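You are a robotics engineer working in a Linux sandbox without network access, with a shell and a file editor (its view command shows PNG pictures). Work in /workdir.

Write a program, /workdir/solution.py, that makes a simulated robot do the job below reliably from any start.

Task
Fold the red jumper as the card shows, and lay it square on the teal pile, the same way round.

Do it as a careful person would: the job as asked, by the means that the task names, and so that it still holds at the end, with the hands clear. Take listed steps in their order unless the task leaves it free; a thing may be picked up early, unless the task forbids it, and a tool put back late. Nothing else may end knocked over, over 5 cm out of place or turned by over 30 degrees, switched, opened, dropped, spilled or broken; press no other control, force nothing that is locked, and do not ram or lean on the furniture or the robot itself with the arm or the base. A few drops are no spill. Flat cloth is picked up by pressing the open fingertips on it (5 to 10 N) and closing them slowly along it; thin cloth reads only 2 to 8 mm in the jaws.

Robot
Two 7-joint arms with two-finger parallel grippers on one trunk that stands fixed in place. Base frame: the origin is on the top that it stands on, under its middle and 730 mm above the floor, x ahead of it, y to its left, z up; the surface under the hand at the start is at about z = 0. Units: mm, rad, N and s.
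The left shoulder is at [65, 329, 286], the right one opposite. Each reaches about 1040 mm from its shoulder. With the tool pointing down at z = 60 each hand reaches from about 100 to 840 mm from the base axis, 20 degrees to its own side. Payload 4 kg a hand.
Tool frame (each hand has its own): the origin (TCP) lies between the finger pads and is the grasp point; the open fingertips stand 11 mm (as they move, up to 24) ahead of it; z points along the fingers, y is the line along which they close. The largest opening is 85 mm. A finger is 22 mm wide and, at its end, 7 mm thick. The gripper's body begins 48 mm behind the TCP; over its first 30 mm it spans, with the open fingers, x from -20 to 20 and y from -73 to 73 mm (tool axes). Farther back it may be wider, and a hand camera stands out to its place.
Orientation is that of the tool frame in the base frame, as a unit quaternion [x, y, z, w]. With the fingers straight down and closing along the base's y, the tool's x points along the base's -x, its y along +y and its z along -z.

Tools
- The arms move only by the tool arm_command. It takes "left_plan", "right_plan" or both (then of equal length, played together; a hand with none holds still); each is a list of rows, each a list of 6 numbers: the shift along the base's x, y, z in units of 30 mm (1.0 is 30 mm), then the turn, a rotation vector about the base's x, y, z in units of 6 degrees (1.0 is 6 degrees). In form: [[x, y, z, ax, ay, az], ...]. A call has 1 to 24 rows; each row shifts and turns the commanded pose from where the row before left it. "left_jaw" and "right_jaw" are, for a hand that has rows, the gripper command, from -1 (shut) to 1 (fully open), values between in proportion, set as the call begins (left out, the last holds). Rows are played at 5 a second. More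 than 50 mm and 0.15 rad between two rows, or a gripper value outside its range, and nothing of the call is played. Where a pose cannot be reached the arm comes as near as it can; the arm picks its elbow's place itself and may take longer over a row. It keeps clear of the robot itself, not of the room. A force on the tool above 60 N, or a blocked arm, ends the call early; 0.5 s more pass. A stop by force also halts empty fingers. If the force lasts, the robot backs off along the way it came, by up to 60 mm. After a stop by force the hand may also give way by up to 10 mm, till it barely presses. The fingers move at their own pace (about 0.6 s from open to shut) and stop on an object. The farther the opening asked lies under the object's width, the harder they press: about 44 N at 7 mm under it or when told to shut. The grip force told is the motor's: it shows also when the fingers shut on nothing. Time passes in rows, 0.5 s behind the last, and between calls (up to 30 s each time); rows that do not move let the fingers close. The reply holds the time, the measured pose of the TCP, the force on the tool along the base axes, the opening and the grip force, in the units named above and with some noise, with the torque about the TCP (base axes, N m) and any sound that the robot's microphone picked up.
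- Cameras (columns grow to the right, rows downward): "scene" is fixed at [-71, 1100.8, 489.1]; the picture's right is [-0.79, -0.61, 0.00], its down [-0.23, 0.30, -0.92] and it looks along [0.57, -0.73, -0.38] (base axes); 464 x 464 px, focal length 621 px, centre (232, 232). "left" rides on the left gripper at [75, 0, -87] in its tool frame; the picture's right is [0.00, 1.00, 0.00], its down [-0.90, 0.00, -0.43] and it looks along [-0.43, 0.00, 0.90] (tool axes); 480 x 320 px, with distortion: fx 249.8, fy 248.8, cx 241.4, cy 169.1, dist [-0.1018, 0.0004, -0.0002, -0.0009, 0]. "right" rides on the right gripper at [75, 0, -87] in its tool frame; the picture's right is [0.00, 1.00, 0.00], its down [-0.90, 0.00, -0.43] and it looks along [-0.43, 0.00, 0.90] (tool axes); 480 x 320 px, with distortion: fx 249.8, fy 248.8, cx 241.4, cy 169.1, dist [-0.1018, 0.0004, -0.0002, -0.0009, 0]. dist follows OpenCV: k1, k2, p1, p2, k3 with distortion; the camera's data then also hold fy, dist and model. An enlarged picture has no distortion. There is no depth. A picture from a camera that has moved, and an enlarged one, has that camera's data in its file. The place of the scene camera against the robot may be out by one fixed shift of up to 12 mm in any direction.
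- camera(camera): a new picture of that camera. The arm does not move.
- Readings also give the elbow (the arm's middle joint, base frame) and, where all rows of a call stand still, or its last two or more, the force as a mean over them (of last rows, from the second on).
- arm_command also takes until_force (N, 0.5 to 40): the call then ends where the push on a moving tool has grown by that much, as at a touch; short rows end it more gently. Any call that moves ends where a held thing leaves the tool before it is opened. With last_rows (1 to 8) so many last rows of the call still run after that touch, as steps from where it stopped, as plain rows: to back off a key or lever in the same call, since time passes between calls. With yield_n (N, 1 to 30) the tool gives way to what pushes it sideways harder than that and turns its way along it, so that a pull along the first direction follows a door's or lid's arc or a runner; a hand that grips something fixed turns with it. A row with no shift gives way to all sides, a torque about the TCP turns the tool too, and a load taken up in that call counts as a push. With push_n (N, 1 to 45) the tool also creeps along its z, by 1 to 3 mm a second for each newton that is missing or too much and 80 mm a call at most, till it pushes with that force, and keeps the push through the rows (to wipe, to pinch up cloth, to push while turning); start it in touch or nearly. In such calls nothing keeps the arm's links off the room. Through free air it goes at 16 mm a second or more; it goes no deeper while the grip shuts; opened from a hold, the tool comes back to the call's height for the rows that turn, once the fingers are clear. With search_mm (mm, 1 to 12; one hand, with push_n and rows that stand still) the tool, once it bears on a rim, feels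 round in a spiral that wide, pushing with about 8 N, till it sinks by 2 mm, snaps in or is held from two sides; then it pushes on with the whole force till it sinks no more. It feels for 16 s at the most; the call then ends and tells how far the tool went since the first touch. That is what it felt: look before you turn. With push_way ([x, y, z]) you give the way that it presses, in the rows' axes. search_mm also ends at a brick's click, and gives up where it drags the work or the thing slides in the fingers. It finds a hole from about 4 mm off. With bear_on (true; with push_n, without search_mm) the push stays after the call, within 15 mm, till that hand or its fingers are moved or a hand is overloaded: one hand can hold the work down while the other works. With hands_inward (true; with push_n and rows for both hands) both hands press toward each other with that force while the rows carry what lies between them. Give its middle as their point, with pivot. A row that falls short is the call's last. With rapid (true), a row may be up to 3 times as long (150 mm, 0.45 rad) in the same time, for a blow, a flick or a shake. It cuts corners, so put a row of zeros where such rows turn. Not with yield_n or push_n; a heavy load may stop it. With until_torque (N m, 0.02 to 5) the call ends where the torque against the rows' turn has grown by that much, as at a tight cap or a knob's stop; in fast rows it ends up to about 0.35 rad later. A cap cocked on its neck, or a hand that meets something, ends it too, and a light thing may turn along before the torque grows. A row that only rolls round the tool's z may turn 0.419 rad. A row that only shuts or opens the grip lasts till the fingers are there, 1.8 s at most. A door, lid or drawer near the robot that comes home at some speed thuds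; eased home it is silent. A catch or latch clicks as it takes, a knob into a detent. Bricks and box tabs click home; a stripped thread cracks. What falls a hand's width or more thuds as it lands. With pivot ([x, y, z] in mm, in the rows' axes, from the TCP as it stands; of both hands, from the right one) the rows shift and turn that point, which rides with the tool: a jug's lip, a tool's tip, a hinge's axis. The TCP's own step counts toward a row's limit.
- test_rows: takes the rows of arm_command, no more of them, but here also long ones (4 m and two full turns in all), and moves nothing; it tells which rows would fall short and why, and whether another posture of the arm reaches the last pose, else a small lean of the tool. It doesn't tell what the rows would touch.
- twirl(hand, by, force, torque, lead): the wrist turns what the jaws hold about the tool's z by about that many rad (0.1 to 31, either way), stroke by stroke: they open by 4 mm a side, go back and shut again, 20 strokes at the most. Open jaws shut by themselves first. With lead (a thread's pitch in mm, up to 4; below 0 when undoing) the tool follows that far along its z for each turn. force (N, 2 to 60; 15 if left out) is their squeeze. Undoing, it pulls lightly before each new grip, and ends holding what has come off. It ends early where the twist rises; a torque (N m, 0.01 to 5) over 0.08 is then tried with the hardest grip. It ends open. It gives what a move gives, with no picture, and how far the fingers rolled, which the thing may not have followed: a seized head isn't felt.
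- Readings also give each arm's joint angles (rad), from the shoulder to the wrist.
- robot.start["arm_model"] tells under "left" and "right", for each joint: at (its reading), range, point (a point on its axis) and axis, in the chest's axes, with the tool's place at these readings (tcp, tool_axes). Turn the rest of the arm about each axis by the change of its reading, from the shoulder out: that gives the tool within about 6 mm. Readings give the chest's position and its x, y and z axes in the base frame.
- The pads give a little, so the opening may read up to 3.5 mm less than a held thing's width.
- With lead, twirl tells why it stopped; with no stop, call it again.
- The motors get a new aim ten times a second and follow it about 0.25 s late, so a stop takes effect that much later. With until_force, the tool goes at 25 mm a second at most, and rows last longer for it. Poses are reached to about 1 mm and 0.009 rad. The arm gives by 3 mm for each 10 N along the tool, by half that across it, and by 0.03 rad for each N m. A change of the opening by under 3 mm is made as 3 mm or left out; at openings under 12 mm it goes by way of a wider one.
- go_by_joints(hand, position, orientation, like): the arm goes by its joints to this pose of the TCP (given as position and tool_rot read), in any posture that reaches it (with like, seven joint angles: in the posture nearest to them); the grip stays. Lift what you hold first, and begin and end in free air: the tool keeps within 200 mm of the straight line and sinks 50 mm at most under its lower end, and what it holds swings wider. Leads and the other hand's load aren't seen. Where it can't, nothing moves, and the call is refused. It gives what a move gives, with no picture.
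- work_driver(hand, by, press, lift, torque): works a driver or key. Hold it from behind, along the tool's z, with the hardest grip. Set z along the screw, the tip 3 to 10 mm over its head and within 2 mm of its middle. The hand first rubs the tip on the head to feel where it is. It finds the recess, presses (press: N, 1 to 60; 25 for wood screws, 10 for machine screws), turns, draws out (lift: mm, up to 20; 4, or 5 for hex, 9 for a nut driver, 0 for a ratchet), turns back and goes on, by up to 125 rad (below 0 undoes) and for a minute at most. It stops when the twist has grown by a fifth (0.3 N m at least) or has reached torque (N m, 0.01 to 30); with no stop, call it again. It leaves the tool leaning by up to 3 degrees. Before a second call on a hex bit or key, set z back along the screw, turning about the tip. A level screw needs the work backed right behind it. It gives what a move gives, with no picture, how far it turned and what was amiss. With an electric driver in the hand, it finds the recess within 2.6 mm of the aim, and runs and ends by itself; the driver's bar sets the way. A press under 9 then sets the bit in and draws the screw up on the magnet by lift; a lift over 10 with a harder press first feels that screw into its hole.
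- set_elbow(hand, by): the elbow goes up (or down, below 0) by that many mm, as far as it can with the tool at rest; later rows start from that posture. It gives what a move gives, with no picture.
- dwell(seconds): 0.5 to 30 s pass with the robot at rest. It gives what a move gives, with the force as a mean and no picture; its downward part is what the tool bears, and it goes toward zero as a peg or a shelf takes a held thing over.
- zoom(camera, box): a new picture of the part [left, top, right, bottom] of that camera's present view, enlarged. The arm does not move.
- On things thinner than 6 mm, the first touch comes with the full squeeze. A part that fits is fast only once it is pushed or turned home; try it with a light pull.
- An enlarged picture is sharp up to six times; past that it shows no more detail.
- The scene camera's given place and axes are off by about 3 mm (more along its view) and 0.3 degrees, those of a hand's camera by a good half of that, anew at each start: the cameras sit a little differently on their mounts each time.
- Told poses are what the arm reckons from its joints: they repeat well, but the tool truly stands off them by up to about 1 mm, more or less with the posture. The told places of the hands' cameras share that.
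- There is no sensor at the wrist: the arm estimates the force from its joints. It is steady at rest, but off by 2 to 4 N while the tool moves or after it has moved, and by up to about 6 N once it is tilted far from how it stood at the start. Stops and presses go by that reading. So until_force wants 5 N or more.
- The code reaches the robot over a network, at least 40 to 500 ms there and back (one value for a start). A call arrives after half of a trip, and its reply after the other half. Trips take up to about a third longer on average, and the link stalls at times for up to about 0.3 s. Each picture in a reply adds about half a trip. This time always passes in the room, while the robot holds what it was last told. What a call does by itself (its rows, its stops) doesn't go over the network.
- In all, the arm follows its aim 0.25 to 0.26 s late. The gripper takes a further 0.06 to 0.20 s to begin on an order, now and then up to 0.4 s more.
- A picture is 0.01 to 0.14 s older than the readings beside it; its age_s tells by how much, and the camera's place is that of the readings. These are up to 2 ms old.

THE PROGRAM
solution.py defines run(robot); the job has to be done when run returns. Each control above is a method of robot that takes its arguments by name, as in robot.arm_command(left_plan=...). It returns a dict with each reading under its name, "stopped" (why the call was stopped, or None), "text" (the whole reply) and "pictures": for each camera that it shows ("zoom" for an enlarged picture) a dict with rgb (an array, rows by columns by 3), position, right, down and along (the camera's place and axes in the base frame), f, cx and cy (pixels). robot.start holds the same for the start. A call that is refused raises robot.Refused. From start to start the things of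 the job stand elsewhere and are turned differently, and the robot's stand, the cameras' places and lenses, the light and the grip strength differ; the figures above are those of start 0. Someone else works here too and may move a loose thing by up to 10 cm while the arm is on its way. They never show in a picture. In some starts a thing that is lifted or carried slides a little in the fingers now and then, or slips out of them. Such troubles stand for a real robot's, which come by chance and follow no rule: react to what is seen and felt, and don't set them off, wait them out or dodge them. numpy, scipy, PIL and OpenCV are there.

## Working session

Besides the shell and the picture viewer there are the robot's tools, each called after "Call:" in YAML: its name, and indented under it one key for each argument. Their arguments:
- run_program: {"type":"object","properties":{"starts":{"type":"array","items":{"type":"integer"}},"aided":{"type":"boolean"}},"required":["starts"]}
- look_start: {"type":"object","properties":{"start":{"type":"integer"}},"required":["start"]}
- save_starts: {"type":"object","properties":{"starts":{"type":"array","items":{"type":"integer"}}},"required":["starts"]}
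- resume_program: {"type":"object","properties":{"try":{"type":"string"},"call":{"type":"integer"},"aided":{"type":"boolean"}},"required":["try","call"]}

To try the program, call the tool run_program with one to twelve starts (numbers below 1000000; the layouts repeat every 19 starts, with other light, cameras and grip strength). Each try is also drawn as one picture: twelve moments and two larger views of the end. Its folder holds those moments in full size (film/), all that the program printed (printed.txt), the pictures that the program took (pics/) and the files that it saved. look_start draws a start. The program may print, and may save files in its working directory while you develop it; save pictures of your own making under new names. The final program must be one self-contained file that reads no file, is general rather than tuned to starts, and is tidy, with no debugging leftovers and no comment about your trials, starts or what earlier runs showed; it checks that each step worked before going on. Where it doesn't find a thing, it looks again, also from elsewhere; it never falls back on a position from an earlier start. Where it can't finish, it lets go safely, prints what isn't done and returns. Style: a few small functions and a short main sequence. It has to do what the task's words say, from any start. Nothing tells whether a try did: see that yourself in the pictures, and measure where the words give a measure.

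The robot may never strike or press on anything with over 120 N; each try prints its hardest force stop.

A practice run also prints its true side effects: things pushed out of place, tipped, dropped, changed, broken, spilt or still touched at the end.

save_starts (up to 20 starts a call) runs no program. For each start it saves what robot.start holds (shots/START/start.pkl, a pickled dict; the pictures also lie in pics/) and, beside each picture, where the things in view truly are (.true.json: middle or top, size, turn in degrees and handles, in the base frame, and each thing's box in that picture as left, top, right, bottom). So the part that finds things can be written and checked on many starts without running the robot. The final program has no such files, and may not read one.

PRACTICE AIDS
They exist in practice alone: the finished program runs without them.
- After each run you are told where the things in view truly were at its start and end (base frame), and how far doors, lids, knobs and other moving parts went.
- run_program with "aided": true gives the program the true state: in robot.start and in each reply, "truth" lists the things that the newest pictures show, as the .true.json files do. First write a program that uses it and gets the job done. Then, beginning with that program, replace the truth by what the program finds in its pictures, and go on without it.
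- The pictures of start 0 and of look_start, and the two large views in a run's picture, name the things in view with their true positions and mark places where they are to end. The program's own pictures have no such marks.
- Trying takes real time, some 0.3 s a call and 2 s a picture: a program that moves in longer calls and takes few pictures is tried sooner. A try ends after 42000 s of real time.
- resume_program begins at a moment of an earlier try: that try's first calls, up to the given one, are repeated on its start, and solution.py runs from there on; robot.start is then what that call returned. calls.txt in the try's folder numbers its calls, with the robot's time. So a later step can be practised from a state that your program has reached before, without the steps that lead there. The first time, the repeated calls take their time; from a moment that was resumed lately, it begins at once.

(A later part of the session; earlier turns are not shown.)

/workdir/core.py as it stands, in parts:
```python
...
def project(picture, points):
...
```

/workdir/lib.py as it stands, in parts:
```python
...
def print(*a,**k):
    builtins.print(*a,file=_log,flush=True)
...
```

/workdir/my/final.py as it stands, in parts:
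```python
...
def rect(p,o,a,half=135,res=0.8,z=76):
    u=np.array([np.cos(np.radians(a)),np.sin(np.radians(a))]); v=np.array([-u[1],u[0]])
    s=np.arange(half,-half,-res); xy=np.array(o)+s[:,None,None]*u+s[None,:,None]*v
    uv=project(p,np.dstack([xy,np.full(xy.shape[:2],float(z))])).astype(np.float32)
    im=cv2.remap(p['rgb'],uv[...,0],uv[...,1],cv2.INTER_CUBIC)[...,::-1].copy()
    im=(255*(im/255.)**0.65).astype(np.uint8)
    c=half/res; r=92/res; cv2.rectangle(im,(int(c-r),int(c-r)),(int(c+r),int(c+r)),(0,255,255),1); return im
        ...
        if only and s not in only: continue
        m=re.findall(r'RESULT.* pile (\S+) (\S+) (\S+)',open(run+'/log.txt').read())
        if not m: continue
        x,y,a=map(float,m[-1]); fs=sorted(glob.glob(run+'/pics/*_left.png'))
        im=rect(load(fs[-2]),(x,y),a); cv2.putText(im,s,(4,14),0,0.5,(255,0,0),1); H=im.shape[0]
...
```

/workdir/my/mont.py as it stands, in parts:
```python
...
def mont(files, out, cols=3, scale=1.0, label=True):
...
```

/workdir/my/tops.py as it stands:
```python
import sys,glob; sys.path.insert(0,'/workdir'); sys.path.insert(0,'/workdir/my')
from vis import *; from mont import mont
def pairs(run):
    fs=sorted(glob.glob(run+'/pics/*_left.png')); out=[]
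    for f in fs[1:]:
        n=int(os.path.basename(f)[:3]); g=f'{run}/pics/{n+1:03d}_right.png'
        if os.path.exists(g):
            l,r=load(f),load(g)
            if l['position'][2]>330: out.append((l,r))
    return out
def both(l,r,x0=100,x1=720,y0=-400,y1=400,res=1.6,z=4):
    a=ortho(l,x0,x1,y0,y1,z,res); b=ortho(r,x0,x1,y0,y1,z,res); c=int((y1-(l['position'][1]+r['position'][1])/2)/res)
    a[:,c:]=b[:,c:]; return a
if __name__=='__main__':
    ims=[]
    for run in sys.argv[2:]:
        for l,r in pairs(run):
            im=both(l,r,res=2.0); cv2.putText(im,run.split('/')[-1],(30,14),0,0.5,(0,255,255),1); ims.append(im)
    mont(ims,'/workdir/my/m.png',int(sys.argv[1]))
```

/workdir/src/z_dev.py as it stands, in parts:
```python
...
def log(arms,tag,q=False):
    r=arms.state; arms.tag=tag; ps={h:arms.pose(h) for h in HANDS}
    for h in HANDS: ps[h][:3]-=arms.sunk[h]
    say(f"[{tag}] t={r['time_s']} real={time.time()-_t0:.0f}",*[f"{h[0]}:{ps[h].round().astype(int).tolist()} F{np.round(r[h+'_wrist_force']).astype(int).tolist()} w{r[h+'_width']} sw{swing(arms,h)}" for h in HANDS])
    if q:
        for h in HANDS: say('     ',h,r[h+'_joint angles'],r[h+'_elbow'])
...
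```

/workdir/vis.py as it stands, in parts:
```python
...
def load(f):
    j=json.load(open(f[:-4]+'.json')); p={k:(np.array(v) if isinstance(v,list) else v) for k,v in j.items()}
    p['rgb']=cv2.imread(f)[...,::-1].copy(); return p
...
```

View /workdir/my/m.png

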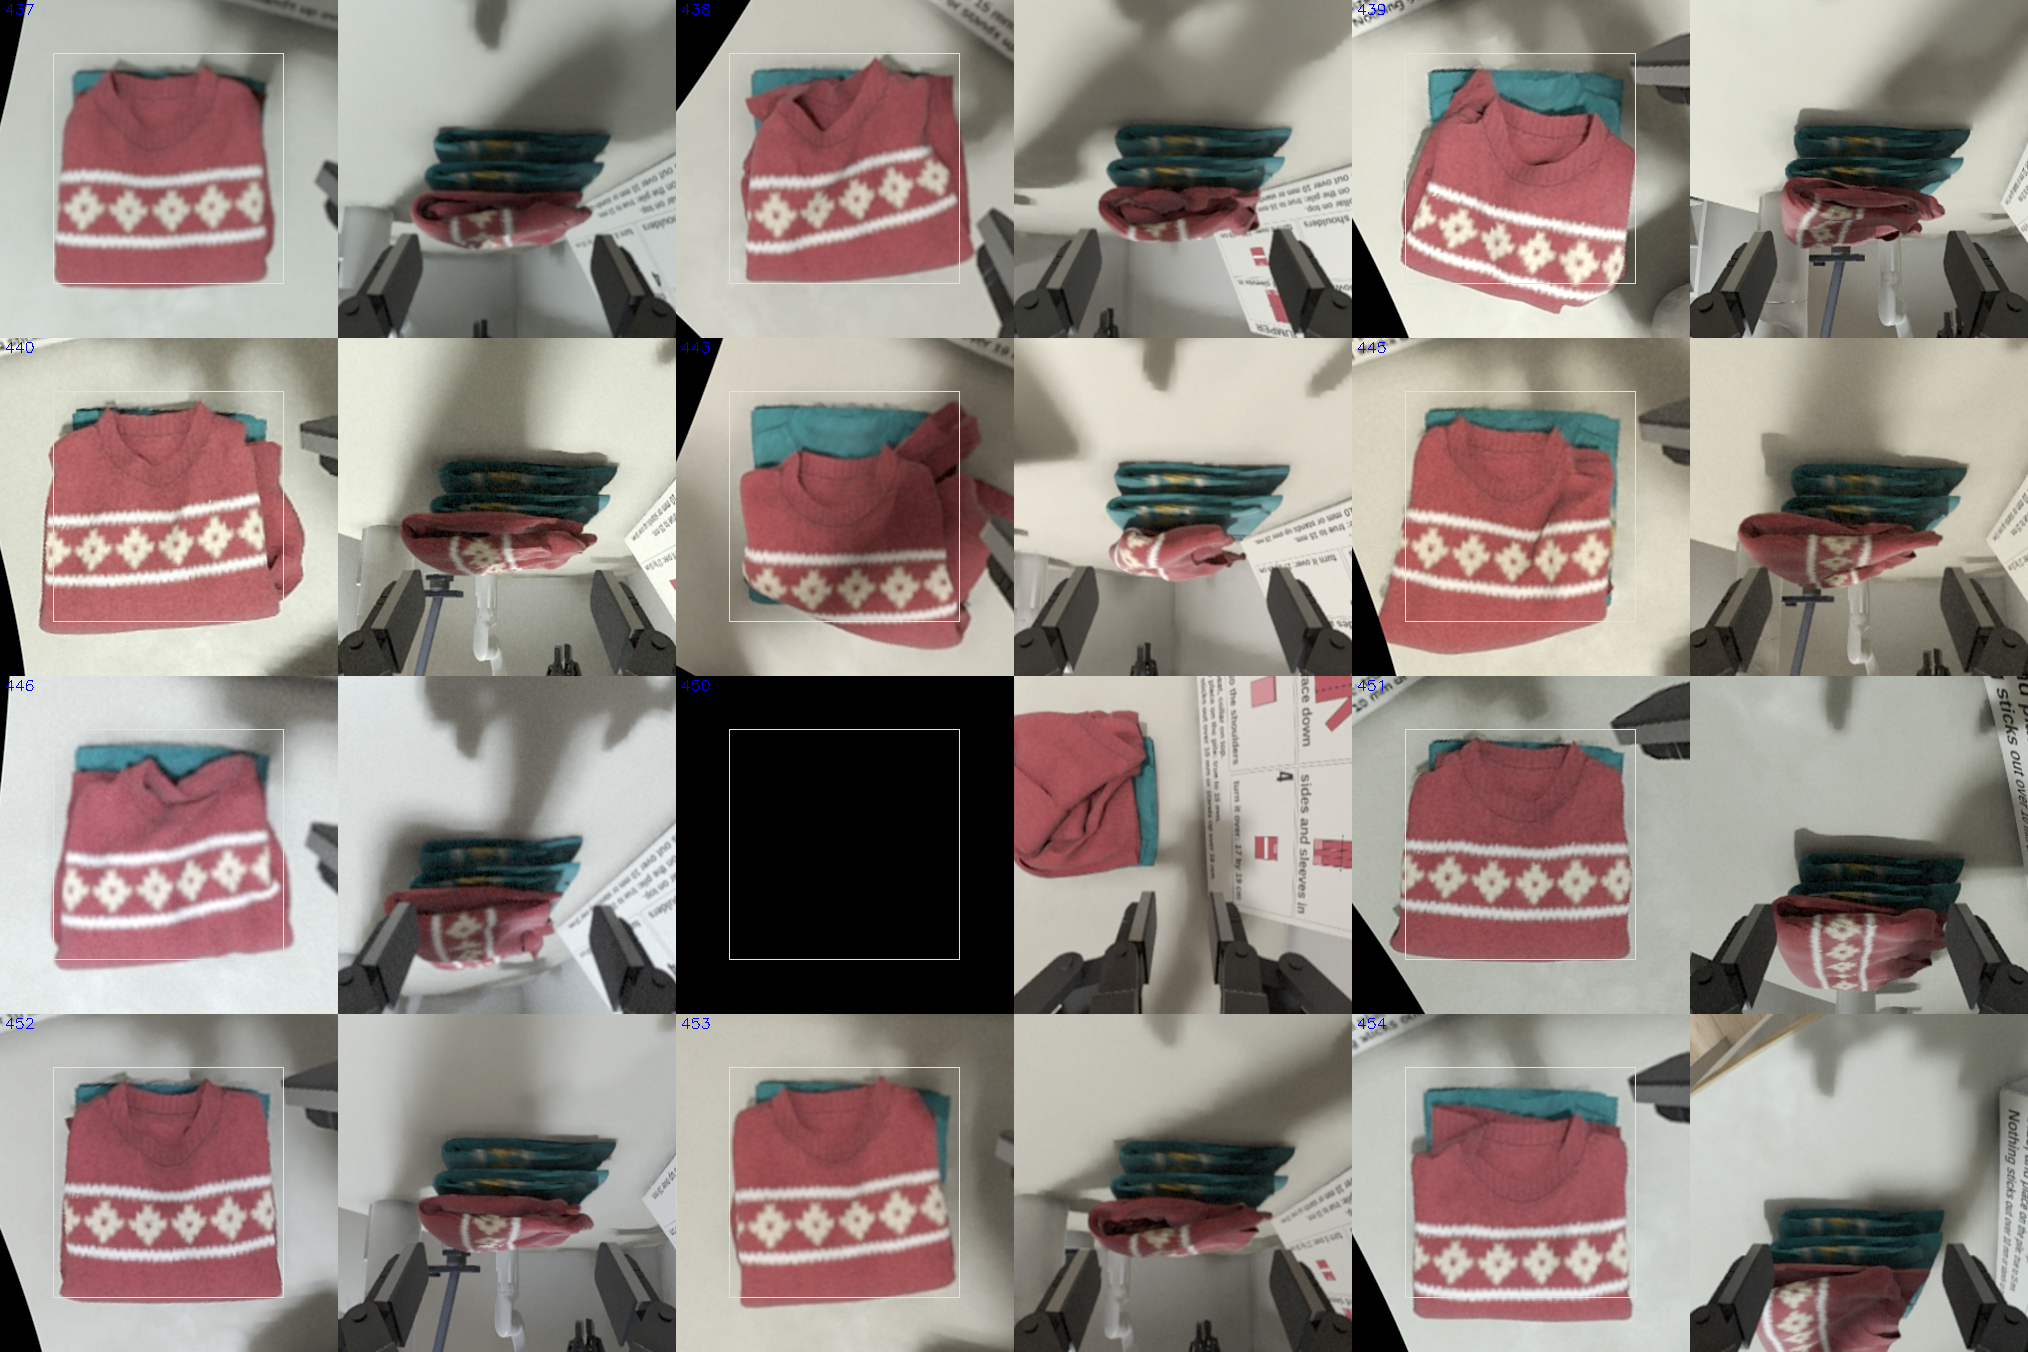

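```bash
cd /workdir && for s in 439 440 443 445 446 450; do echo "== $s"; grep -E "fault|TROUBLE|Trouble:|\[(lifted|placed)" runs/025_start$s/log.txt | cut -c1-230 | sed -E 's/ t=[0-9.]+ real=[0-9]+//'; done; cat my/looks.py
```

```text
== 439
    lay_out fault -45 220:121/-133 280:128/-149 340:189/-236 ends 194 438
    turn_hem_out fault -41 280:44/-93 340:190/-210 ends 264 620
    fold_side left fault -11 30:74/-110 55:80/-164 100:250/-254 160:169/-299 220:105/-148 280:101/-136 340:89/-124 ends -1 367
    lay_sleeve left fault -30 30:71/-108 55:79/-165 100:78/-254 160:93/-299 220:94/-148 280:96/-136 340:88/-124 ends -1 367
    fold_side right fault 7 30:72/-83 55:79/-89 100:78/-266 160:94/-278 220:96/-128 280:96/-121 340:90/-109 ends 1 365
    fold_side right fault 0 30:71/-83 55:79/-119 100:77/-223 160:93/-106 220:96/-120 280:96/-120 340:90/-101 ends 1 365
    fold_side right fault 10 30:71/-82 55:78/-126 100:77/-99 160:93/-104 220:96/-117 280:97/-117 340:92/-98 ends 1 365
    lay_sleeve right fault 2 30:62/-69 55:74/-123 100:75/-115 160:94/-84 220:98/-32 280:99/-38 340:94/-41 ends 9 365
    lay_sleeve right fault -43 30:62/-69 55:74/-87 100:75/-81 160:94/-67 220:97/-32 280:99/-39 340:94/-41 ends 9 365
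    fold_hem fault -39 30:66/-72 55:76/-87 100:82/-83 160:100/-78 ends 7 193
[lifted] l:[406, -80, 237, 93, 6, -12] F[1, 0, 2] w4.0 sw6 r:[412, -213, 238, 92, 6, 10] F[0, 2, -4] w3.6 sw8
[placed] l:[313, 475, 70, 64, -37, 9] F[1, 2, 2] w4.0 sw-18 r:[257, 356, 70, 66, -37, 28] F[-3, -1, 1] w3.2 sw54
   TROUBLE arm_command stopped in row 2 (left hand): the held thing left the tool; the commanded pose is now the measured one [] [([206.3, 398.9, 149.6], [0.251, 0.019, 0.527, 2.482, 0.131, 0.782, 0.609], [72.0, 333.1, 706.0]), ([
== 440
    lay_out fault -41 220:25/-126 280:118/-145 340:124/-194 ends 208 462
    turn_hem_out fault -45 340:113/-152 ends 292 652
    fold_side left fault -23 30:79/-112 55:87/-165 100:299/-260 160:98/-281 220:92/-144 280:86/-133 340:78/-121 ends -5 361
    lay_sleeve left fault -36 30:79/-114 55:84/-167 100:88/-260 160:91/-281 220:90/-144 280:86/-133 340:76/-123 ends -5 361
    fold_side right fault -9 30:79/-82 55:84/-91 100:88/-257 160:91/-273 220:92/-101 280:86/-98 340:78/-93 ends -3 361
    lay_sleeve right fault -27 30:78/-80 55:84/-82 100:87/-57 160:90/-91 220:90/-97 280:86/-99 340:78/-100 ends -3 361
    fold_hem fault -21 30:79/-82 55:84/-93 100:89/-107 160:92/-111 ends -3 200
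[lifted] l:[442, -1, 236, 93, 3, -12] F[0, 0, -1] w7.1 sw10 r:[448, -134, 237, 92, 4, 9] F[0, 2, -1] w3.2 sw12
[placed] l:[365, 490, 69, 78, -38, -3] F[-3, 0, 1] w6.8 sw-4 r:[335, 361, 71, 75, -37, 26] F[0, 3, -2] w2.7 sw46
== 443
    lay_out fault -42 220:132/-114 280:144/-126 340:192/-141 ends 216 462
    turn_hem_out fault -47 340:172/-140 ends 288 654
    fold_side left fault -19 30:89/-113 55:97/-160 100:283/-315 160:92/-313 220:92/-145 280:87/-137 340:83/-127 ends -5 362
    lay_sleeve left fault -35 30:84/-113 55:87/-160 100:78/-315 160:90/-313 220:92/-145 280:87/-137 340:83/-127 ends -5 362
    fold_side right fault 5 30:84/-80 55:87/-85 100:78/-278 160:90/-198 220:92/-122 280:88/-121 340:83/-107 ends -5 362
    fold_side right fault 13 30:84/-76 55:87/-193 100:78/-227 160:90/-99 220:92/-115 280:89/-121 340:85/-114 ends -5 364
    fold_side right fault 6 30:84/-72 55:87/-124 100:79/-103 160:90/-96 220:92/-107 280:89/-111 340:85/-108 ends -5 364
    lay_sleeve right fault 4 30:78/-78 55:83/-87 100:79/-136 160:93/-73 220:99/-56 280:99/-32 340:101/-22 ends 5 374
    lay_sleeve right fault -45 30:78/-76 55:84/-83 100:71/-79 160:94/-68 220:100/-56 280:99/-32 340:101/-22 ends 5 374
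    fold_hem fault -44 30:82/-79 55:86/-83 100:73/-85 160:88/-83 ends 5 186
[lifted] l:[435, -136, 237, 92, 1, -12] F[0, 2, 0] w6.5 sw8 r:[438, -268, 238, 91, 2, 9] F[0, 1, -2] w3.6 sw10
[placed] l:[310, 335, 70, 114, -36, -29] F[1, 0, 0] w6.1 sw-16 r:[362, 214, 69, 110, -35, 4] F[-2, 2, 1] w3.6 sw40
== 445
   TROUBLE arm_command stopped in row 3 (left hand): the arm was blocked (arm near the robot's body); the commanded pose is now the measured one [] [([138.8, 314.2, 276.4], [0.62, -0.134, 0.496, 2.21, -0.007, 1.55, -1.367], [20.0,
<run_path>.Trouble: a move ended 378 mm short (stopped in row 3 (left hand): the arm was blocked (arm near the robot's body); the commanded pose is now the measured one)
   TROUBLE arm_command stopped in row 2 (left hand): the arm was blocked (arm near the robot's body); the commanded pose is now the measured one [] [([139.1, 314.1, 256.7], [0.604, -0.098, 0.499, 2.257, -0.012, 1.471, -1.339], [32
    lay_out fault 67 55:32/-12 100:261/-246 160:346/-101 ends 60 194
    lay_out fault -41 160:132/-120 220:144/-134 280:223/-162 340:299/-244 ends 150 462
    turn_hem_out fault -49 220:55/-27 280:196/-162 340:287/-246 ends 212 584
    fold_side left fault -12 30:86/-103 55:105/-154 100:217/-227 160:318/-293 220:97/-319 280:93/-136 340:90/-123 ends -6 362
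    lay_sleeve left fault -30 30:83/-103 55:87/-153 100:82/-227 160:93/-292 220:97/-319 280:93/-137 340:86/-123 ends -6 362
    fold_side right fault -18 30:83/-84 55:86/-91 100:81/-174 160:95/-288 220:99/-90 280:95/-88 340:90/-84 ends -6 362
    lay_sleeve right fault -34 30:83/-85 55:86/-91 100:81/-93 160:94/-93 220:100/-90 280:95/-88 340:90/-86 ends -6 362
    fold_hem fault -13 30:83/-85 55:86/-91 100:84/-95 160:95/-101 ends -6 205
[lifted] l:[358, 28, 237, 92, 0, -12] F[1, -2, -2] w6.8 sw8 r:[360, -105, 238, 92, -1, 10] F[0, 3, 1] w4.0 sw10
[placed] l:[385, 513, 69, 70, -38, 4] F[-1, -2, 1] w6.8 sw-8 r:[339, 388, 70, 68, -34, 31] F[1, 2, 1] w3.6 sw48
== 446
    lay_out fault -45 220:22/-126 280:120/-145 340:126/-211 ends 210 458
    turn_hem_out fault -40 340:124/-159 ends 290 648
    fold_side left fault -4 30:90/-107 55:95/-158 100:267/-260 160:123/-213 220:107/-145 280:99/-135 340:97/-124 ends -1 362
    lay_sleeve left fault -22 30:88/-105 55:92/-157 100:80/-259 160:102/-214 220:105/-145 280:99/-135 340:97/-123 ends -1 362
    fold_side right fault -29 30:88/-74 55:92/-84 100:79/-258 160:102/-264 220:105/-95 280:99/-86 340:99/-73 ends 1 360
   TROUBLE arm_command stopped in row 14 (right hand): the arm was blocked (upper arm on something outside); the commanded pose is now the measured one [] [([382.4, 354.9, 244.5], [-0.136, 0.113, -0.054, 1.955, 0.0, 1.072, -0.702]
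    lay_sleeve right fault -32 30:88/-73 55:92/-80 100:79/-53 160:102/-93 220:105/-95 280:99/-87 340:99/-74 ends 1 360
    fold_hem fault -25 30:88/-74 55:98/-82 100:96/-87 160:103/-93 ends 1 200
[lifted] l:[434, 105, 236, 94, 2, -12] F[-1, 0, -2] w4.8 sw10 r:[442, -27, 237, 93, 4, 10] F[0, 2, 0] w7.8 sw14
[placed] l:[335, 750, 69, 98, -40, -16] F[-2, -2, 1] w4.8 sw-14 r:[341, 618, 76, 72, -3, 61] F[-2, 4, 0] w7.0 sw48
== 450
    lay_out fault -43 220:114/-148 280:129/-160 340:238/-237 ends 182 462
    turn_hem_out fault -49 280:75/-130 340:219/-239 ends 248 610
    fold_side left fault -20 30:77/-119 55:94/-161 100:206/-238 160:93/-301 220:90/-148 280:88/-139 340:82/-126 ends -7 357
    lay_sleeve left fault -37 30:75/-117 55:80/-159 100:77/-238 160:89/-299 220:89/-148 280:86/-139 340:79/-126 ends -6 358
    fold_side right fault 15 30:75/-85 55:80/-89 100:78/-203 160:89/-273 220:87/-117 280:82/-121 340:75/-117 ends -4 360
<run_path>.Trouble: the fingers did not catch the cloth
    fold_side right fault 10 30:75/-83 55:80/-88 100:78/-208 160:87/-270 220:87/-119 280:82/-127 340:74/-112 ends -4 362
    fold_side right fault 14 30:75/-78 55:80/-83 100:79/-204 160:89/-236 220:87/-114 280:82/-126 340:75/-116 ends -3 362
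    lay_sleeve right fault -2 30:74/-78 55:79/-84 100:78/-95 160:88/-102 220:87/-112 280:82/-127 340:75/-116 ends -3 360
    fold_hem fault -33 30:80/-97 55:88/-105 100:84/-118 160:90/-128 ends -3 189
[lifted] l:[391, 62, 236, 89, 0, -13] F[2, 0, -2] w6.0 sw16 r:[390, -70, 237, 89, 0, 9] F[0, 0, 0] w3.6 sw12
[placed] l:[352, 711, 70, 92, -41, -14] F[1, -1, 1] w6.0 sw2 r:[346, 578, 74, 70, -11, 54] F[-2, 0, 1] w3.6 sw48
<run_path>.Trouble: the jumper does not lie as it should
"""looks.py cols prefix "starts" idx... : top views of look pairs, centred on the look line. env BOX=(x0,x1,dy0,dy1) RES"""
import sys,glob,re; sys.path.insert(0,'/workdir'); sys.path.insert(0,'/workdir/my')
from tops import *
from stage import runs,pairs
if __name__=='__main__':
    ims=[]; box=eval(os.environ.get('BOX','(150,720,-400,400)')); res=float(os.environ.get('RES',1.7)); only=sys.argv[3].split()
    for run in runs(sys.argv[2]):
        s=run.split('start')[-1]
        if only and s not in only: continue
        ps=pairs(run)
        for i in sys.argv[4:]:
            i=int(i)
            if i>=len(ps) or -i>len(ps): continue
            l,r=ps[i]; y=(l['position'][1]+r['position'][1])/2
            im=both(l,r,box[0],box[1],round(y)+box[2],round(y)+box[3],res=res,z=float(os.environ.get('Z',6))); im=(255*(im/255.)**0.7).astype(np.uint8)
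            cv2.putText(im,f'{s} #{i}',(30,14),0,0.5,(255,0,0),1); ims.append(im)
    mont(ims,'/workdir/my/m.png',int(sys.argv[1]))
```

```bash
cd /workdir && BOX="(200,700,-330,170)" RES=1.45 python3 my/looks.py 5 025 "439 440 443 450 445" 3 4 && python3 - <<'E'
import cv2,numpy as np
a=cv2.imread('/workdir/my/m.png'); print(a.shape)
E
for s in 439 440 443 450 445 437 452; do echo "== $s"; awk '/lay_sleeve left fault/{f=1} f&&/\[(down|shut|laid)\]/{print} /fold_side right fault/{exit}' runs/025_start$s/log.txt | sed -E 's/ t=[0-9.]+ real=[0-9]+//'; grep frame runs/025_start$s/log.txt | cut -c1-40; done
```

```text
(690, 1725, 3)
== 439
[down] l:[605, -260, 4, 1, 25, 1] F[-2, -1, 7] w35.6 sw8 r:[331, -300, 4, 2, 4, 8] F[-1, 1, 4] w36.0 sw10
[shut] l:[604, -242, 5, 2, 24, 3] F[0, -1, 5] w2.9 sw8 r:[330, -282, 3, 2, 3, 8] F[-2, -1, 2] w2.9 sw10
[laid] l:[603, -213, 10, 4, 7, -25] F[-1, 1, 3] w2.9 sw26 r:[327, -213, 16, 3, 7, -25] F[1, 0, 0] w2.9 sw-12
    frame [ 262.7 -158. ] 2.418865046766
== 440
[down] l:[637, -166, 4, 2, 14, 5] F[-2, 0, 4] w36.4 sw6 r:[363, -205, 3, 2, 0, 6] F[2, 1, 8] w36.0 sw14
[shut] l:[637, -147, 4, 2, 13, 6] F[0, -1, 3] w2.7 sw6 r:[362, -187, 3, 2, 0, 6] F[1, 0, 6] w3.2 sw14
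[laid] l:[636, -122, 12, 2, 1, -25] F[0, -1, 2] w2.7 sw22 r:[360, -119, 16, 2, 7, -25] F[0, -1, 0] w2.7 sw8
    frame [295.5 -63.6] 2.09930634530809
== 443
[down] l:[633, -314, 8, -2, 32, -7] F[-2, 1, 3] w36.5 sw-6 r:[357, -346, 3, 1, 4, 8] F[-1, 0, 5] w35.9 sw8
[shut] l:[632, -295, 7, -1, 30, -5] F[-1, -2, 3] w2.9 sw-6 r:[357, -328, 3, 1, 5, 8] F[-2, 0, 3] w4.4 sw10
[laid] l:[631, -261, 10, 2, 1, -25] F[0, 0, 3] w2.9 sw18 r:[355, -260, 16, 1, 6, -24] F[-2, 3, -1] w4.0 sw-18
    frame [ 291.7 -203.5] 1.494006305514
== 450
[down] l:[590, -107, 2, 0, 0, 6] F[0, 0, 3] w36.4 sw14 r:[315, -130, 3, -1, 0, 6] F[-1, -1, 9] w37.2 sw10
[shut] l:[591, -88, 2, -1, 0, 6] F[2, -1, 2] w3.6 sw16 r:[315, -112, 3, 0, 0, 6] F[0, -2, 9] w3.1 sw12
[laid] l:[590, -55, 12, 0, 0, -25] F[2, 0, 1] w3.1 sw28 r:[316, -43, 16, -1, 5, -25] F[-1, -1, 1] w3.1 sw6
    frame [253.7  15.2] -0.5067557828776
    step(arms, frame, points, *hand)
== 445
[down] l:[561, -146, 2, 2, 0, 6] F[0, 0, 3] w36.0 sw2 r:[286, -182, 3, 1, 0, 6] F[0, -1, 9] w34.5 sw8
[shut] l:[561, -128, 2, 2, 0, 6] F[-1, -3, 3] w2.9 sw2 r:[286, -163, 3, 2, 0, 6] F[1, 2, 7] w4.0 sw8
[laid] l:[560, -98, 10, 2, 1, -24] F[0, -1, 0] w2.3 sw16 r:[283, -96, 17, 2, 6, -25] F[-1, 0, 0] w4.0 sw0
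    step(arms, frame, points, *hand)
    frame [219.8 -38.9] 1.71167409357283
== 437
[down] l:[568, -102, 1, 2, 0, 6] F[-1, -1, 2] w36.8 sw14 r:[294, -135, 2, 1, 0, 6] F[-1, 0, 9] w36.5 sw6
[shut] l:[568, -83, 2, 2, 0, 6] F[0, -3, 4] w2.6 sw14 r:[294, -117, 2, 1, 0, 6] F[-1, -3, 7] w3.5 sw6
[laid] l:[567, -52, 11, 1, 1, -25] F[0, 0, 1] w2.6 sw26 r:[292, -50, 16, 2, 7, -25] F[0, 0, 1] w3.5 sw-8
    frame [227.7   6.8] 1.54309921878140
== 452
[down] l:[614, -211, 4, 0, 18, 4] F[0, 0, 3] w36.8 sw-2 r:[339, -240, 3, 0, 0, 6] F[-1, 1, 6] w36.0 sw10
[shut] l:[615, -192, 5, 0, 17, 6] F[-2, 0, 3] w3.2 sw0 r:[338, -222, 3, 0, 0, 6] F[0, 0, 5] w3.2 sw8
[laid] l:[613, -163, 11, 0, 0, -25] F[-1, 0, 1] w3.2 sw18 r:[338, -154, 17, 0, 6, -25] F[0, 0, 1] w3.2 sw-2
    frame [275.4 -95.4] 0.25562562789207
```

View /workdir/my/m.png

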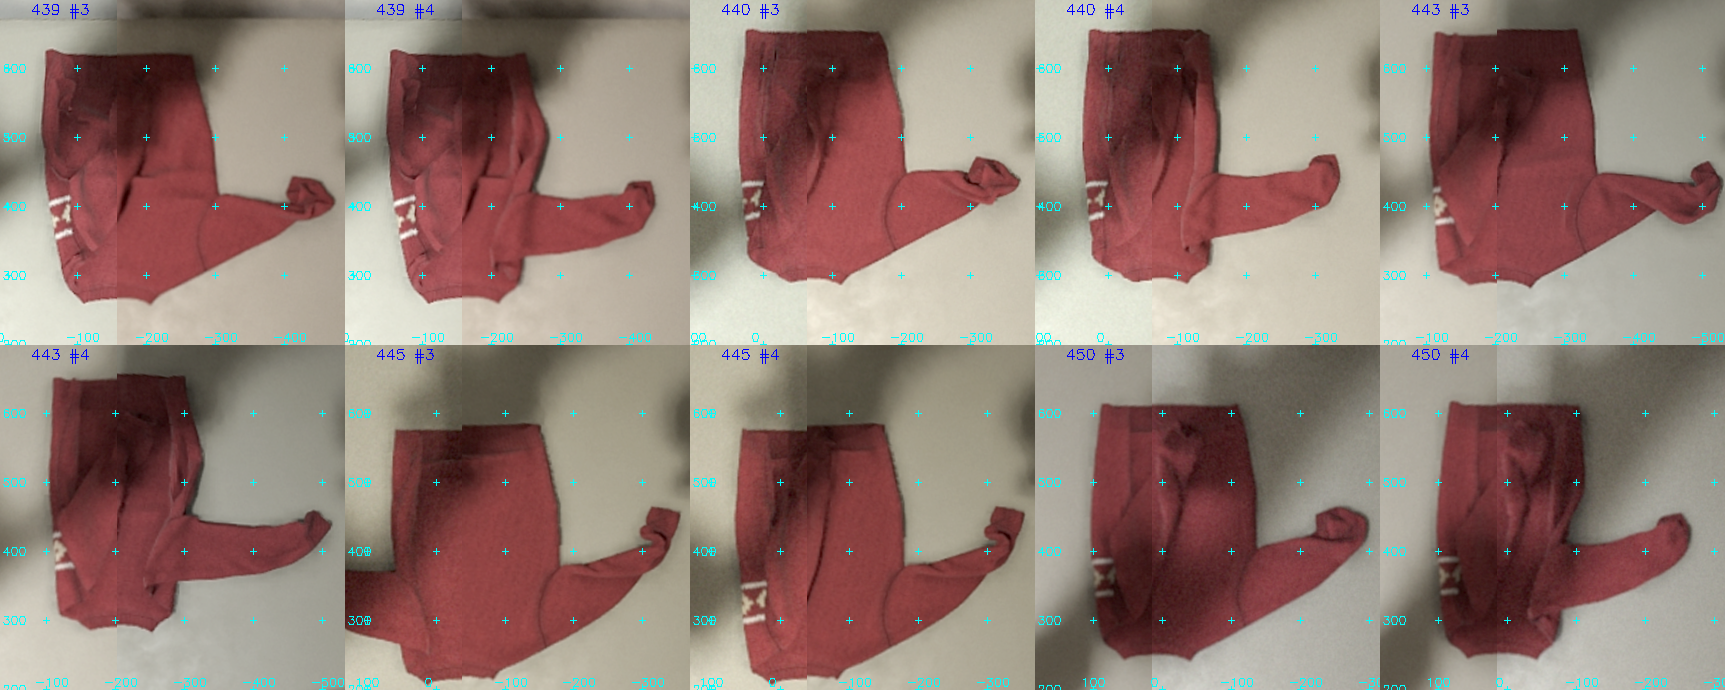

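```bash
cd /workdir && grep -B3 -A3 "TROUBLE" runs/025_start446/log.txt | cut -c1-420; ls runs/025_start446; sed -n '20,24p' runs/025_start446/calls.txt | cut -c1-500; for s in 26 29; do echo == $s; grep -E "TROUBLE|variant" runs/021_start$s/log.txt | cut -c1-420 | head -5; done
```

```text
[look] t=163.0 real=1300 l:[350, 154, 380, 90, 0, 6] F[-1, -1, 2] w40.0 sw4 r:[349, -106, 380, -90, 0, -5] F[1, 0, 2] w40.0 sw4
    truth centre=[472, 1, 8] own_corners=[[630, 23, 6], [467, -199, 5], [344, -30, 26], [357, 63, 15]] neck=[294, 24, 2] top_z=34 0.56
    fold_side right fault -29 30:88/-74 55:92/-84 100:79/-258 160:102/-264 220:105/-95 280:99/-86 340:99/-73 ends 1 360
   TROUBLE arm_command stopped in row 14 (right hand): the arm was blocked (upper arm on something outside); the commanded pose is now the measured one [] [([382.4, 354.9, 244.5], [-0.136, 0.113, -0.054, 1.955, 0.0, 1.072, -0.702], [105.9, 342.0, 703.9]), ([438.6, -210.6, 156.7], [-0.119, 0.438, -0.461, 1.899, 0.115, 0.836, -0.119], [234.0, -356.9, 667.9])]
[down] t=172.3 real=1319 l:[382, 355, 221, 45, 0, 0] F[-1, -1, 0] w40.0 sw2 r:[442, -228, 1, 14, -1, 6] F[-2, 3, 4] w35.9 sw12
[shut] t=173.4 real=1345 l:[382, 355, 221, 45, 0, 0] F[-1, -1, 0] w40.0 sw2 r:[438, -211, 3, 14, -1, 6] F[1, 0, 8] w4.8 sw12
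[laid] t=177.8 real=1483 l:[382, 355, 221, 45, 0, 0] F[-1, -1, 0] w40.0 sw2 r:[544, 78, 15, -69, -16, -5] F[2, 0, 0] w4.4 sw4
calls.txt
film
film.png
log.txt
pics
printed.txt
solution.py
20 54.4 s arm_command
21 57.2 s arm_command
22 58.5 s arm_command
23 62.5 s arm_command
24 66.5 s arm_command
== 26
variant {'half': 312, 'z1': 200, 'hem_a': 24, 'spread': 3, 'pull': 20, 'cuff_v': 35, 'untwist': 0, 'land': 18, 'bite': 38, 'tilt': 12, 'roll': -45, 'out_z': 76, 'stroke_z': 0, 'pat_u': -55, 'pat_z': 62} card [372. 472.] pile [188.2 493.2] 7.19442892074585 y -10.0
   TROUBLE go_by_joints stopped (right hand): the arm was blocked; the commanded pose is now the measured one [] [([364.2, 155.5, 204.7], [0.476, 0.227, -0.051, 1.962, 0.014, 0.953, 1.089], [146.1, 292.0, 696.0]), ([430.0, 6.7, 269.8], [-1.62, -0.791, -1.623, 1.51, -0.845, 1.401, -1.609], [62.9, -26.0, 577.0])]
   TROUBLE arm_command None ["left hand out of reach, approached as far as the arm can: row 5 (row 5: the arm would meet the robot's body; short by 23.0 mm and 0.105 rad)", "right hand out of reach, approached as far as the arm can: row 5 (row 5: the arm would meet the robot's body; short by 12.0 mm and 0.052 rad)"] [([118.4, 340.3, 339.1], [0.187, -0.328, 0.161, 2.087, 0.037, 1.772, -1.332], [-71.2, 359.9, 684.1]), 
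   TROUBLE arm_command None ["left hand out of reach, approached as far as the arm can: row 1 (row 1: the arm would meet the robot's body; short by 38.0 mm and 0.035 rad)", "right hand out of reach, approached as far as the arm can: row 1 (row 1: the arm would meet the robot's body; short by 39.0 mm and 0.017 rad)"] [([118.6, 340.4, 337.9], [0.185, -0.326, 0.161, 2.089, 0.037, 1.768, -1.33], [-71.0, 360.1, 685.0]), (
   TROUBLE arm_command None ["left hand out of reach, approached as far as the arm can: row 1 (row 1: the arm would meet the robot's body; short by 15.0 mm and 0.0 rad)", "right hand out of reach, approached as far as the arm can: row 1 (row 1: the arm would meet the robot's body; short by 13.0 mm and 0.0 rad)"] [([119.6, 340.1, 338.3], [0.185, -0.326, 0.161, 2.087, 0.035, 1.766, -1.33], [-71.0, 360.1, 685.0]), ([106
== 29
variant {'half': 312, 'z1': 200, 'hem_a': 24, 'spread': 3, 'pull': 20, 'cuff_v': 35, 'untwist': 0, 'land': 18, 'bite': 38, 'tilt': 12, 'roll': -45, 'out_z': 76, 'stroke_z': 0, 'pat_u': -55, 'pat_z': 62} card [416. 664.] pile [228.  647.3] -32.41836166381836 y 19.0
   TROUBLE arm_command stopped in row 18 (right hand): the force on the tool passed its limit at 81 N (the readings are from after the stop); the commanded pose is now the measured one [] [([279.0, 494.3, 224.8], [-0.15, 0.014, 0.515, 2.138, -0.009, 0.993, -0.115], [68.0, 336.9, 707.2]), ([378.4, -431.1, 147.5], [-0.288, 0.278, -0.03, 2.135, 0.091, 0.702, 0.199], [167.9, -368.0, 690.9])]
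   TROUBLE arm_command stopped in row 14 (right hand): the arm was blocked (upper arm on something outside); the commanded pose is now the measured one [] [([483.5, 133.8, 77.2], [0.576, 0.714, 0.276, 1.651, -0.276, 0.916, -1.745], [295.1, 184.0, 603.0]), ([486.6, -92.2, 82.7], [0.48, 0.728, 0.009, 1.573, -0.072, 0.929, -1.99], [311.2, -205.0, 600.0])]
   TROUBLE arm_command stopped in row 3 (right hand): the arm was blocked (upper arm on something outside); the commanded pose is now the measured one [] [([219.2, 55.2, 64.0], [1.693, 0.752, 0.644, 1.946, -0.183, 0.923, -0.972], [30.9, 40.9, 590.1]), ([497.5, 57.0, 56.1], [0.262, 0.866, -0.449, 1.62, -0.066, 0.483, -0.476], [368.9, -253.1, 561.0])]
   TROUBLE arm_command stopped in row 3 (right hand): the arm was blocked (upper arm on something outside); the commanded pose is now the measured one [] [([208.6, 54.3, 157.7], [1.78, 0.552, 0.717, 1.887, -0.073, 1.157, -1.037], [20.1, 109.9, 642.0]), ([446.4, 51.2, 71.1], [0.262, 0.864, -0.471, 1.559, -0.112, 0.74, -0.541], [368.9, -253.0, 560.9])]
```

```bash
cd /workdir && ls runs/025_start446/film; python3 - <<'E'
import cv2,glob,numpy as np
fs=sorted(glob.glob('/workdir/runs/025_start446/film/*'))
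ims=[cv2.imread(fs[i]) for i in (6,7)]; print([i.shape for i in ims])
cv2.imwrite('/workdir/my/m.png',np.hstack(ims))
E
```

```text
00_0s.png
01_21s.png
02_43s.png
03_63s.png
04_81s.png
05_107s.png
06_128s.png
07_163s.png
08_194s.png
09_225s.png
10_267s.png
11_289s.png
[(400, 640, 3), (400, 640, 3)]
```

View /workdir/my/m.png

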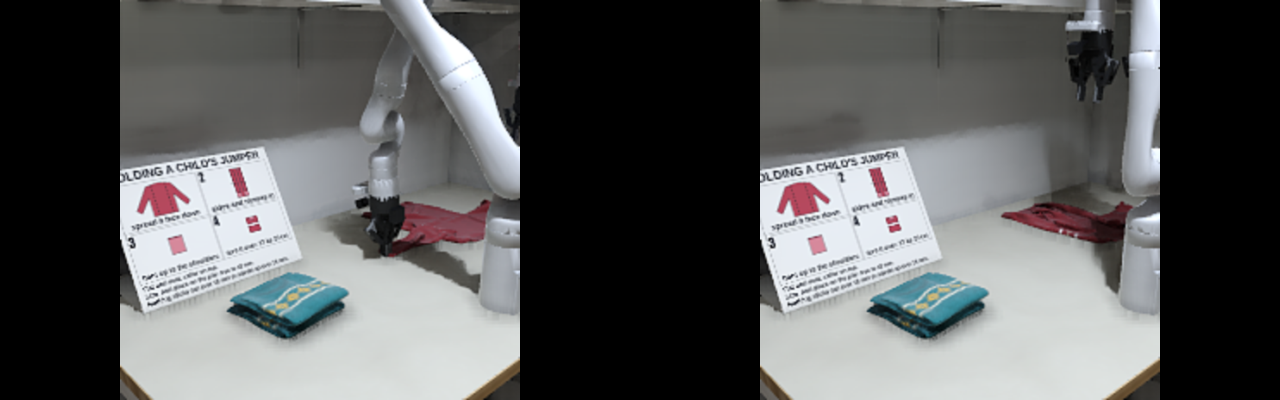

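```bash
cd /workdir && python3 - <<'E'
import sys; sys.path.insert(0,'my'); sys.path.insert(0,'.')
import cv2,glob,numpy as np
from tops import load
import core as S
ims=[]
for r,cy,cx in (('025_start446',702,610),('025_start450',684,606),('025_start439',309,554)):
    fs=sorted(glob.glob(f'runs/{r}/pics/*_scene.png')); p=load(fs[-1]); im=p['rgb'][...,::-1].copy(); im=(255*(im/255.)**0.6).astype(np.uint8); im=cv2.resize(im,None,fx=1.4,fy=1.4,interpolation=cv2.INTER_CUBIC)
    w=cx+135; y=cy-1180
    for q in ([w,y,0],[w,y,608],[w-250,y,608],[234,y,668],[234,y,0],[0,y,0],[0,y,608]):
        c=S.project(p,np.array([q],float)); cv2.circle(im,(int(c[0][0]*1.4),int(c[1][0]*1.4)),3,(0,255,0),-1)
    ims.append(im)
cv2.imwrite('my/m.png',np.hstack(ims))
E
```

```text
(no output)
```

View /workdir/my/m.png

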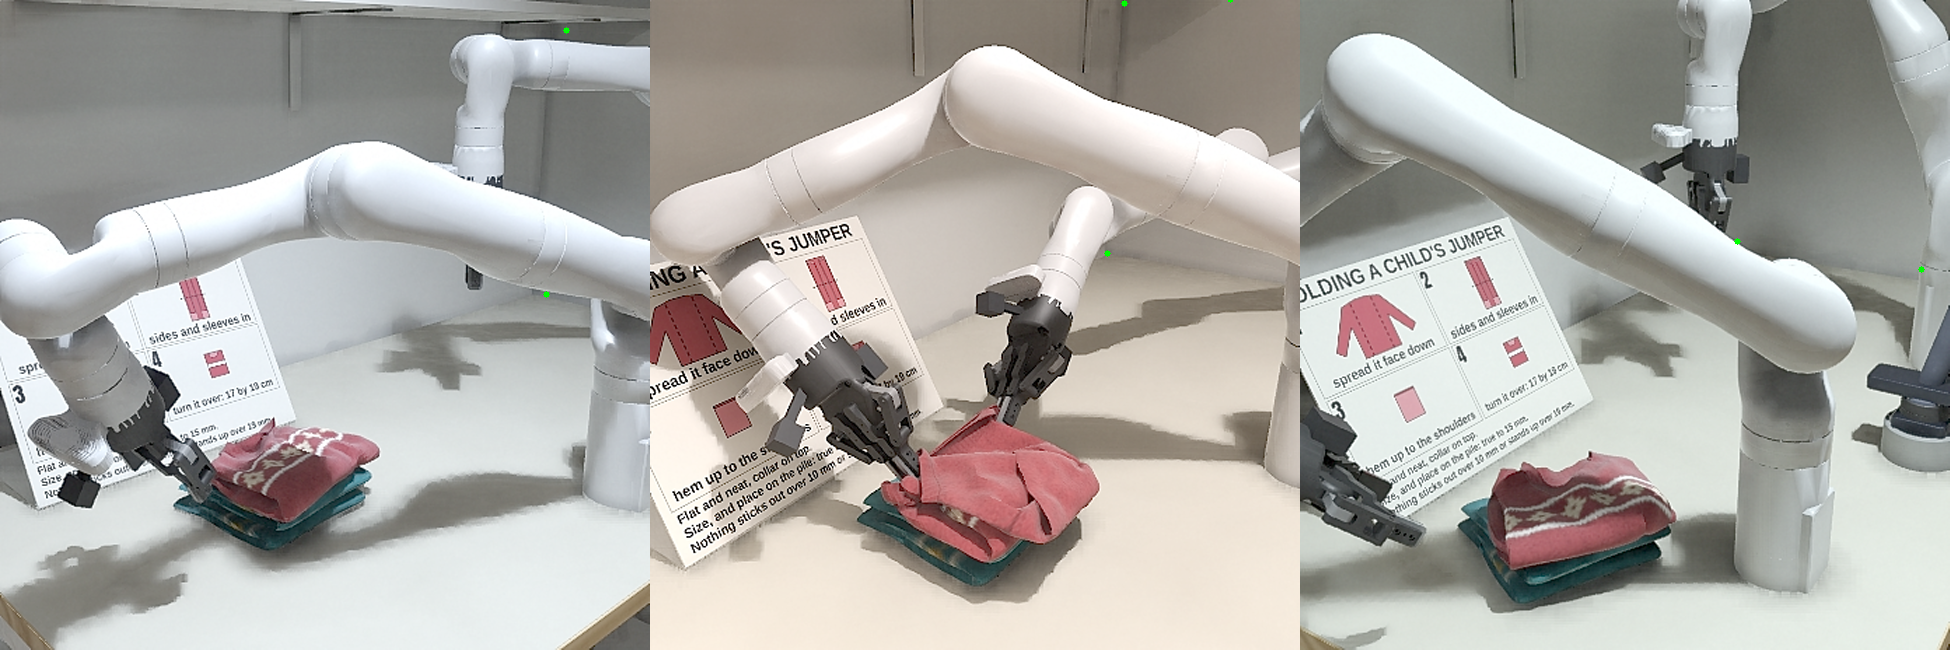

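```bash
cd /workdir && python3 - <<'E'
import sys,glob,re; sys.path.insert(0,'/workdir'); sys.path.insert(0,'/workdir/my')
from tops import *
from final import rect
ims=[[],[],[]]
for s in (437,438,446,451,454,453):
    run=f'runs/025_start{s}'; m=re.findall(r'RESULT.* pile (\S+) (\S+) (\S+)',open(run+'/log.txt').read()); x,y,a=map(float,m[-1])
    fs=sorted(glob.glob(run+'/pics/*_scene.png'))
    for k,i in enumerate((-3,-2)):
        p=load(fs[i]); c=project(p,np.array([[x-20,y,140. if k==0 else 90]]))[0]; d=np.linalg.norm(np.array([x,y,100])-p['position']); h=(170 if k==0 else 130)*p['f']/d
        M=np.array([[156/h,0,156-c[0]*156/h],[0,156/h,156-c[1]*156/h]])
        im=cv2.warpAffine(p['rgb'][...,::-1].copy(),M,(313,313),flags=cv2.INTER_CUBIC); im=(255*(im/255.)**0.65).astype(np.uint8); cv2.putText(im,str(s),(4,14),0,0.5,(255,0,0),1); ims[k].append(im)
    ls=sorted(glob.glob(run+'/pics/*_left.png')); ims[2].append(rect(load(ls[-1-len(m)]),(x,y),a,z=70,half=125))
mont(sum(ims,[]),'my/m.png',6)
E
```

```text
(no output)
```

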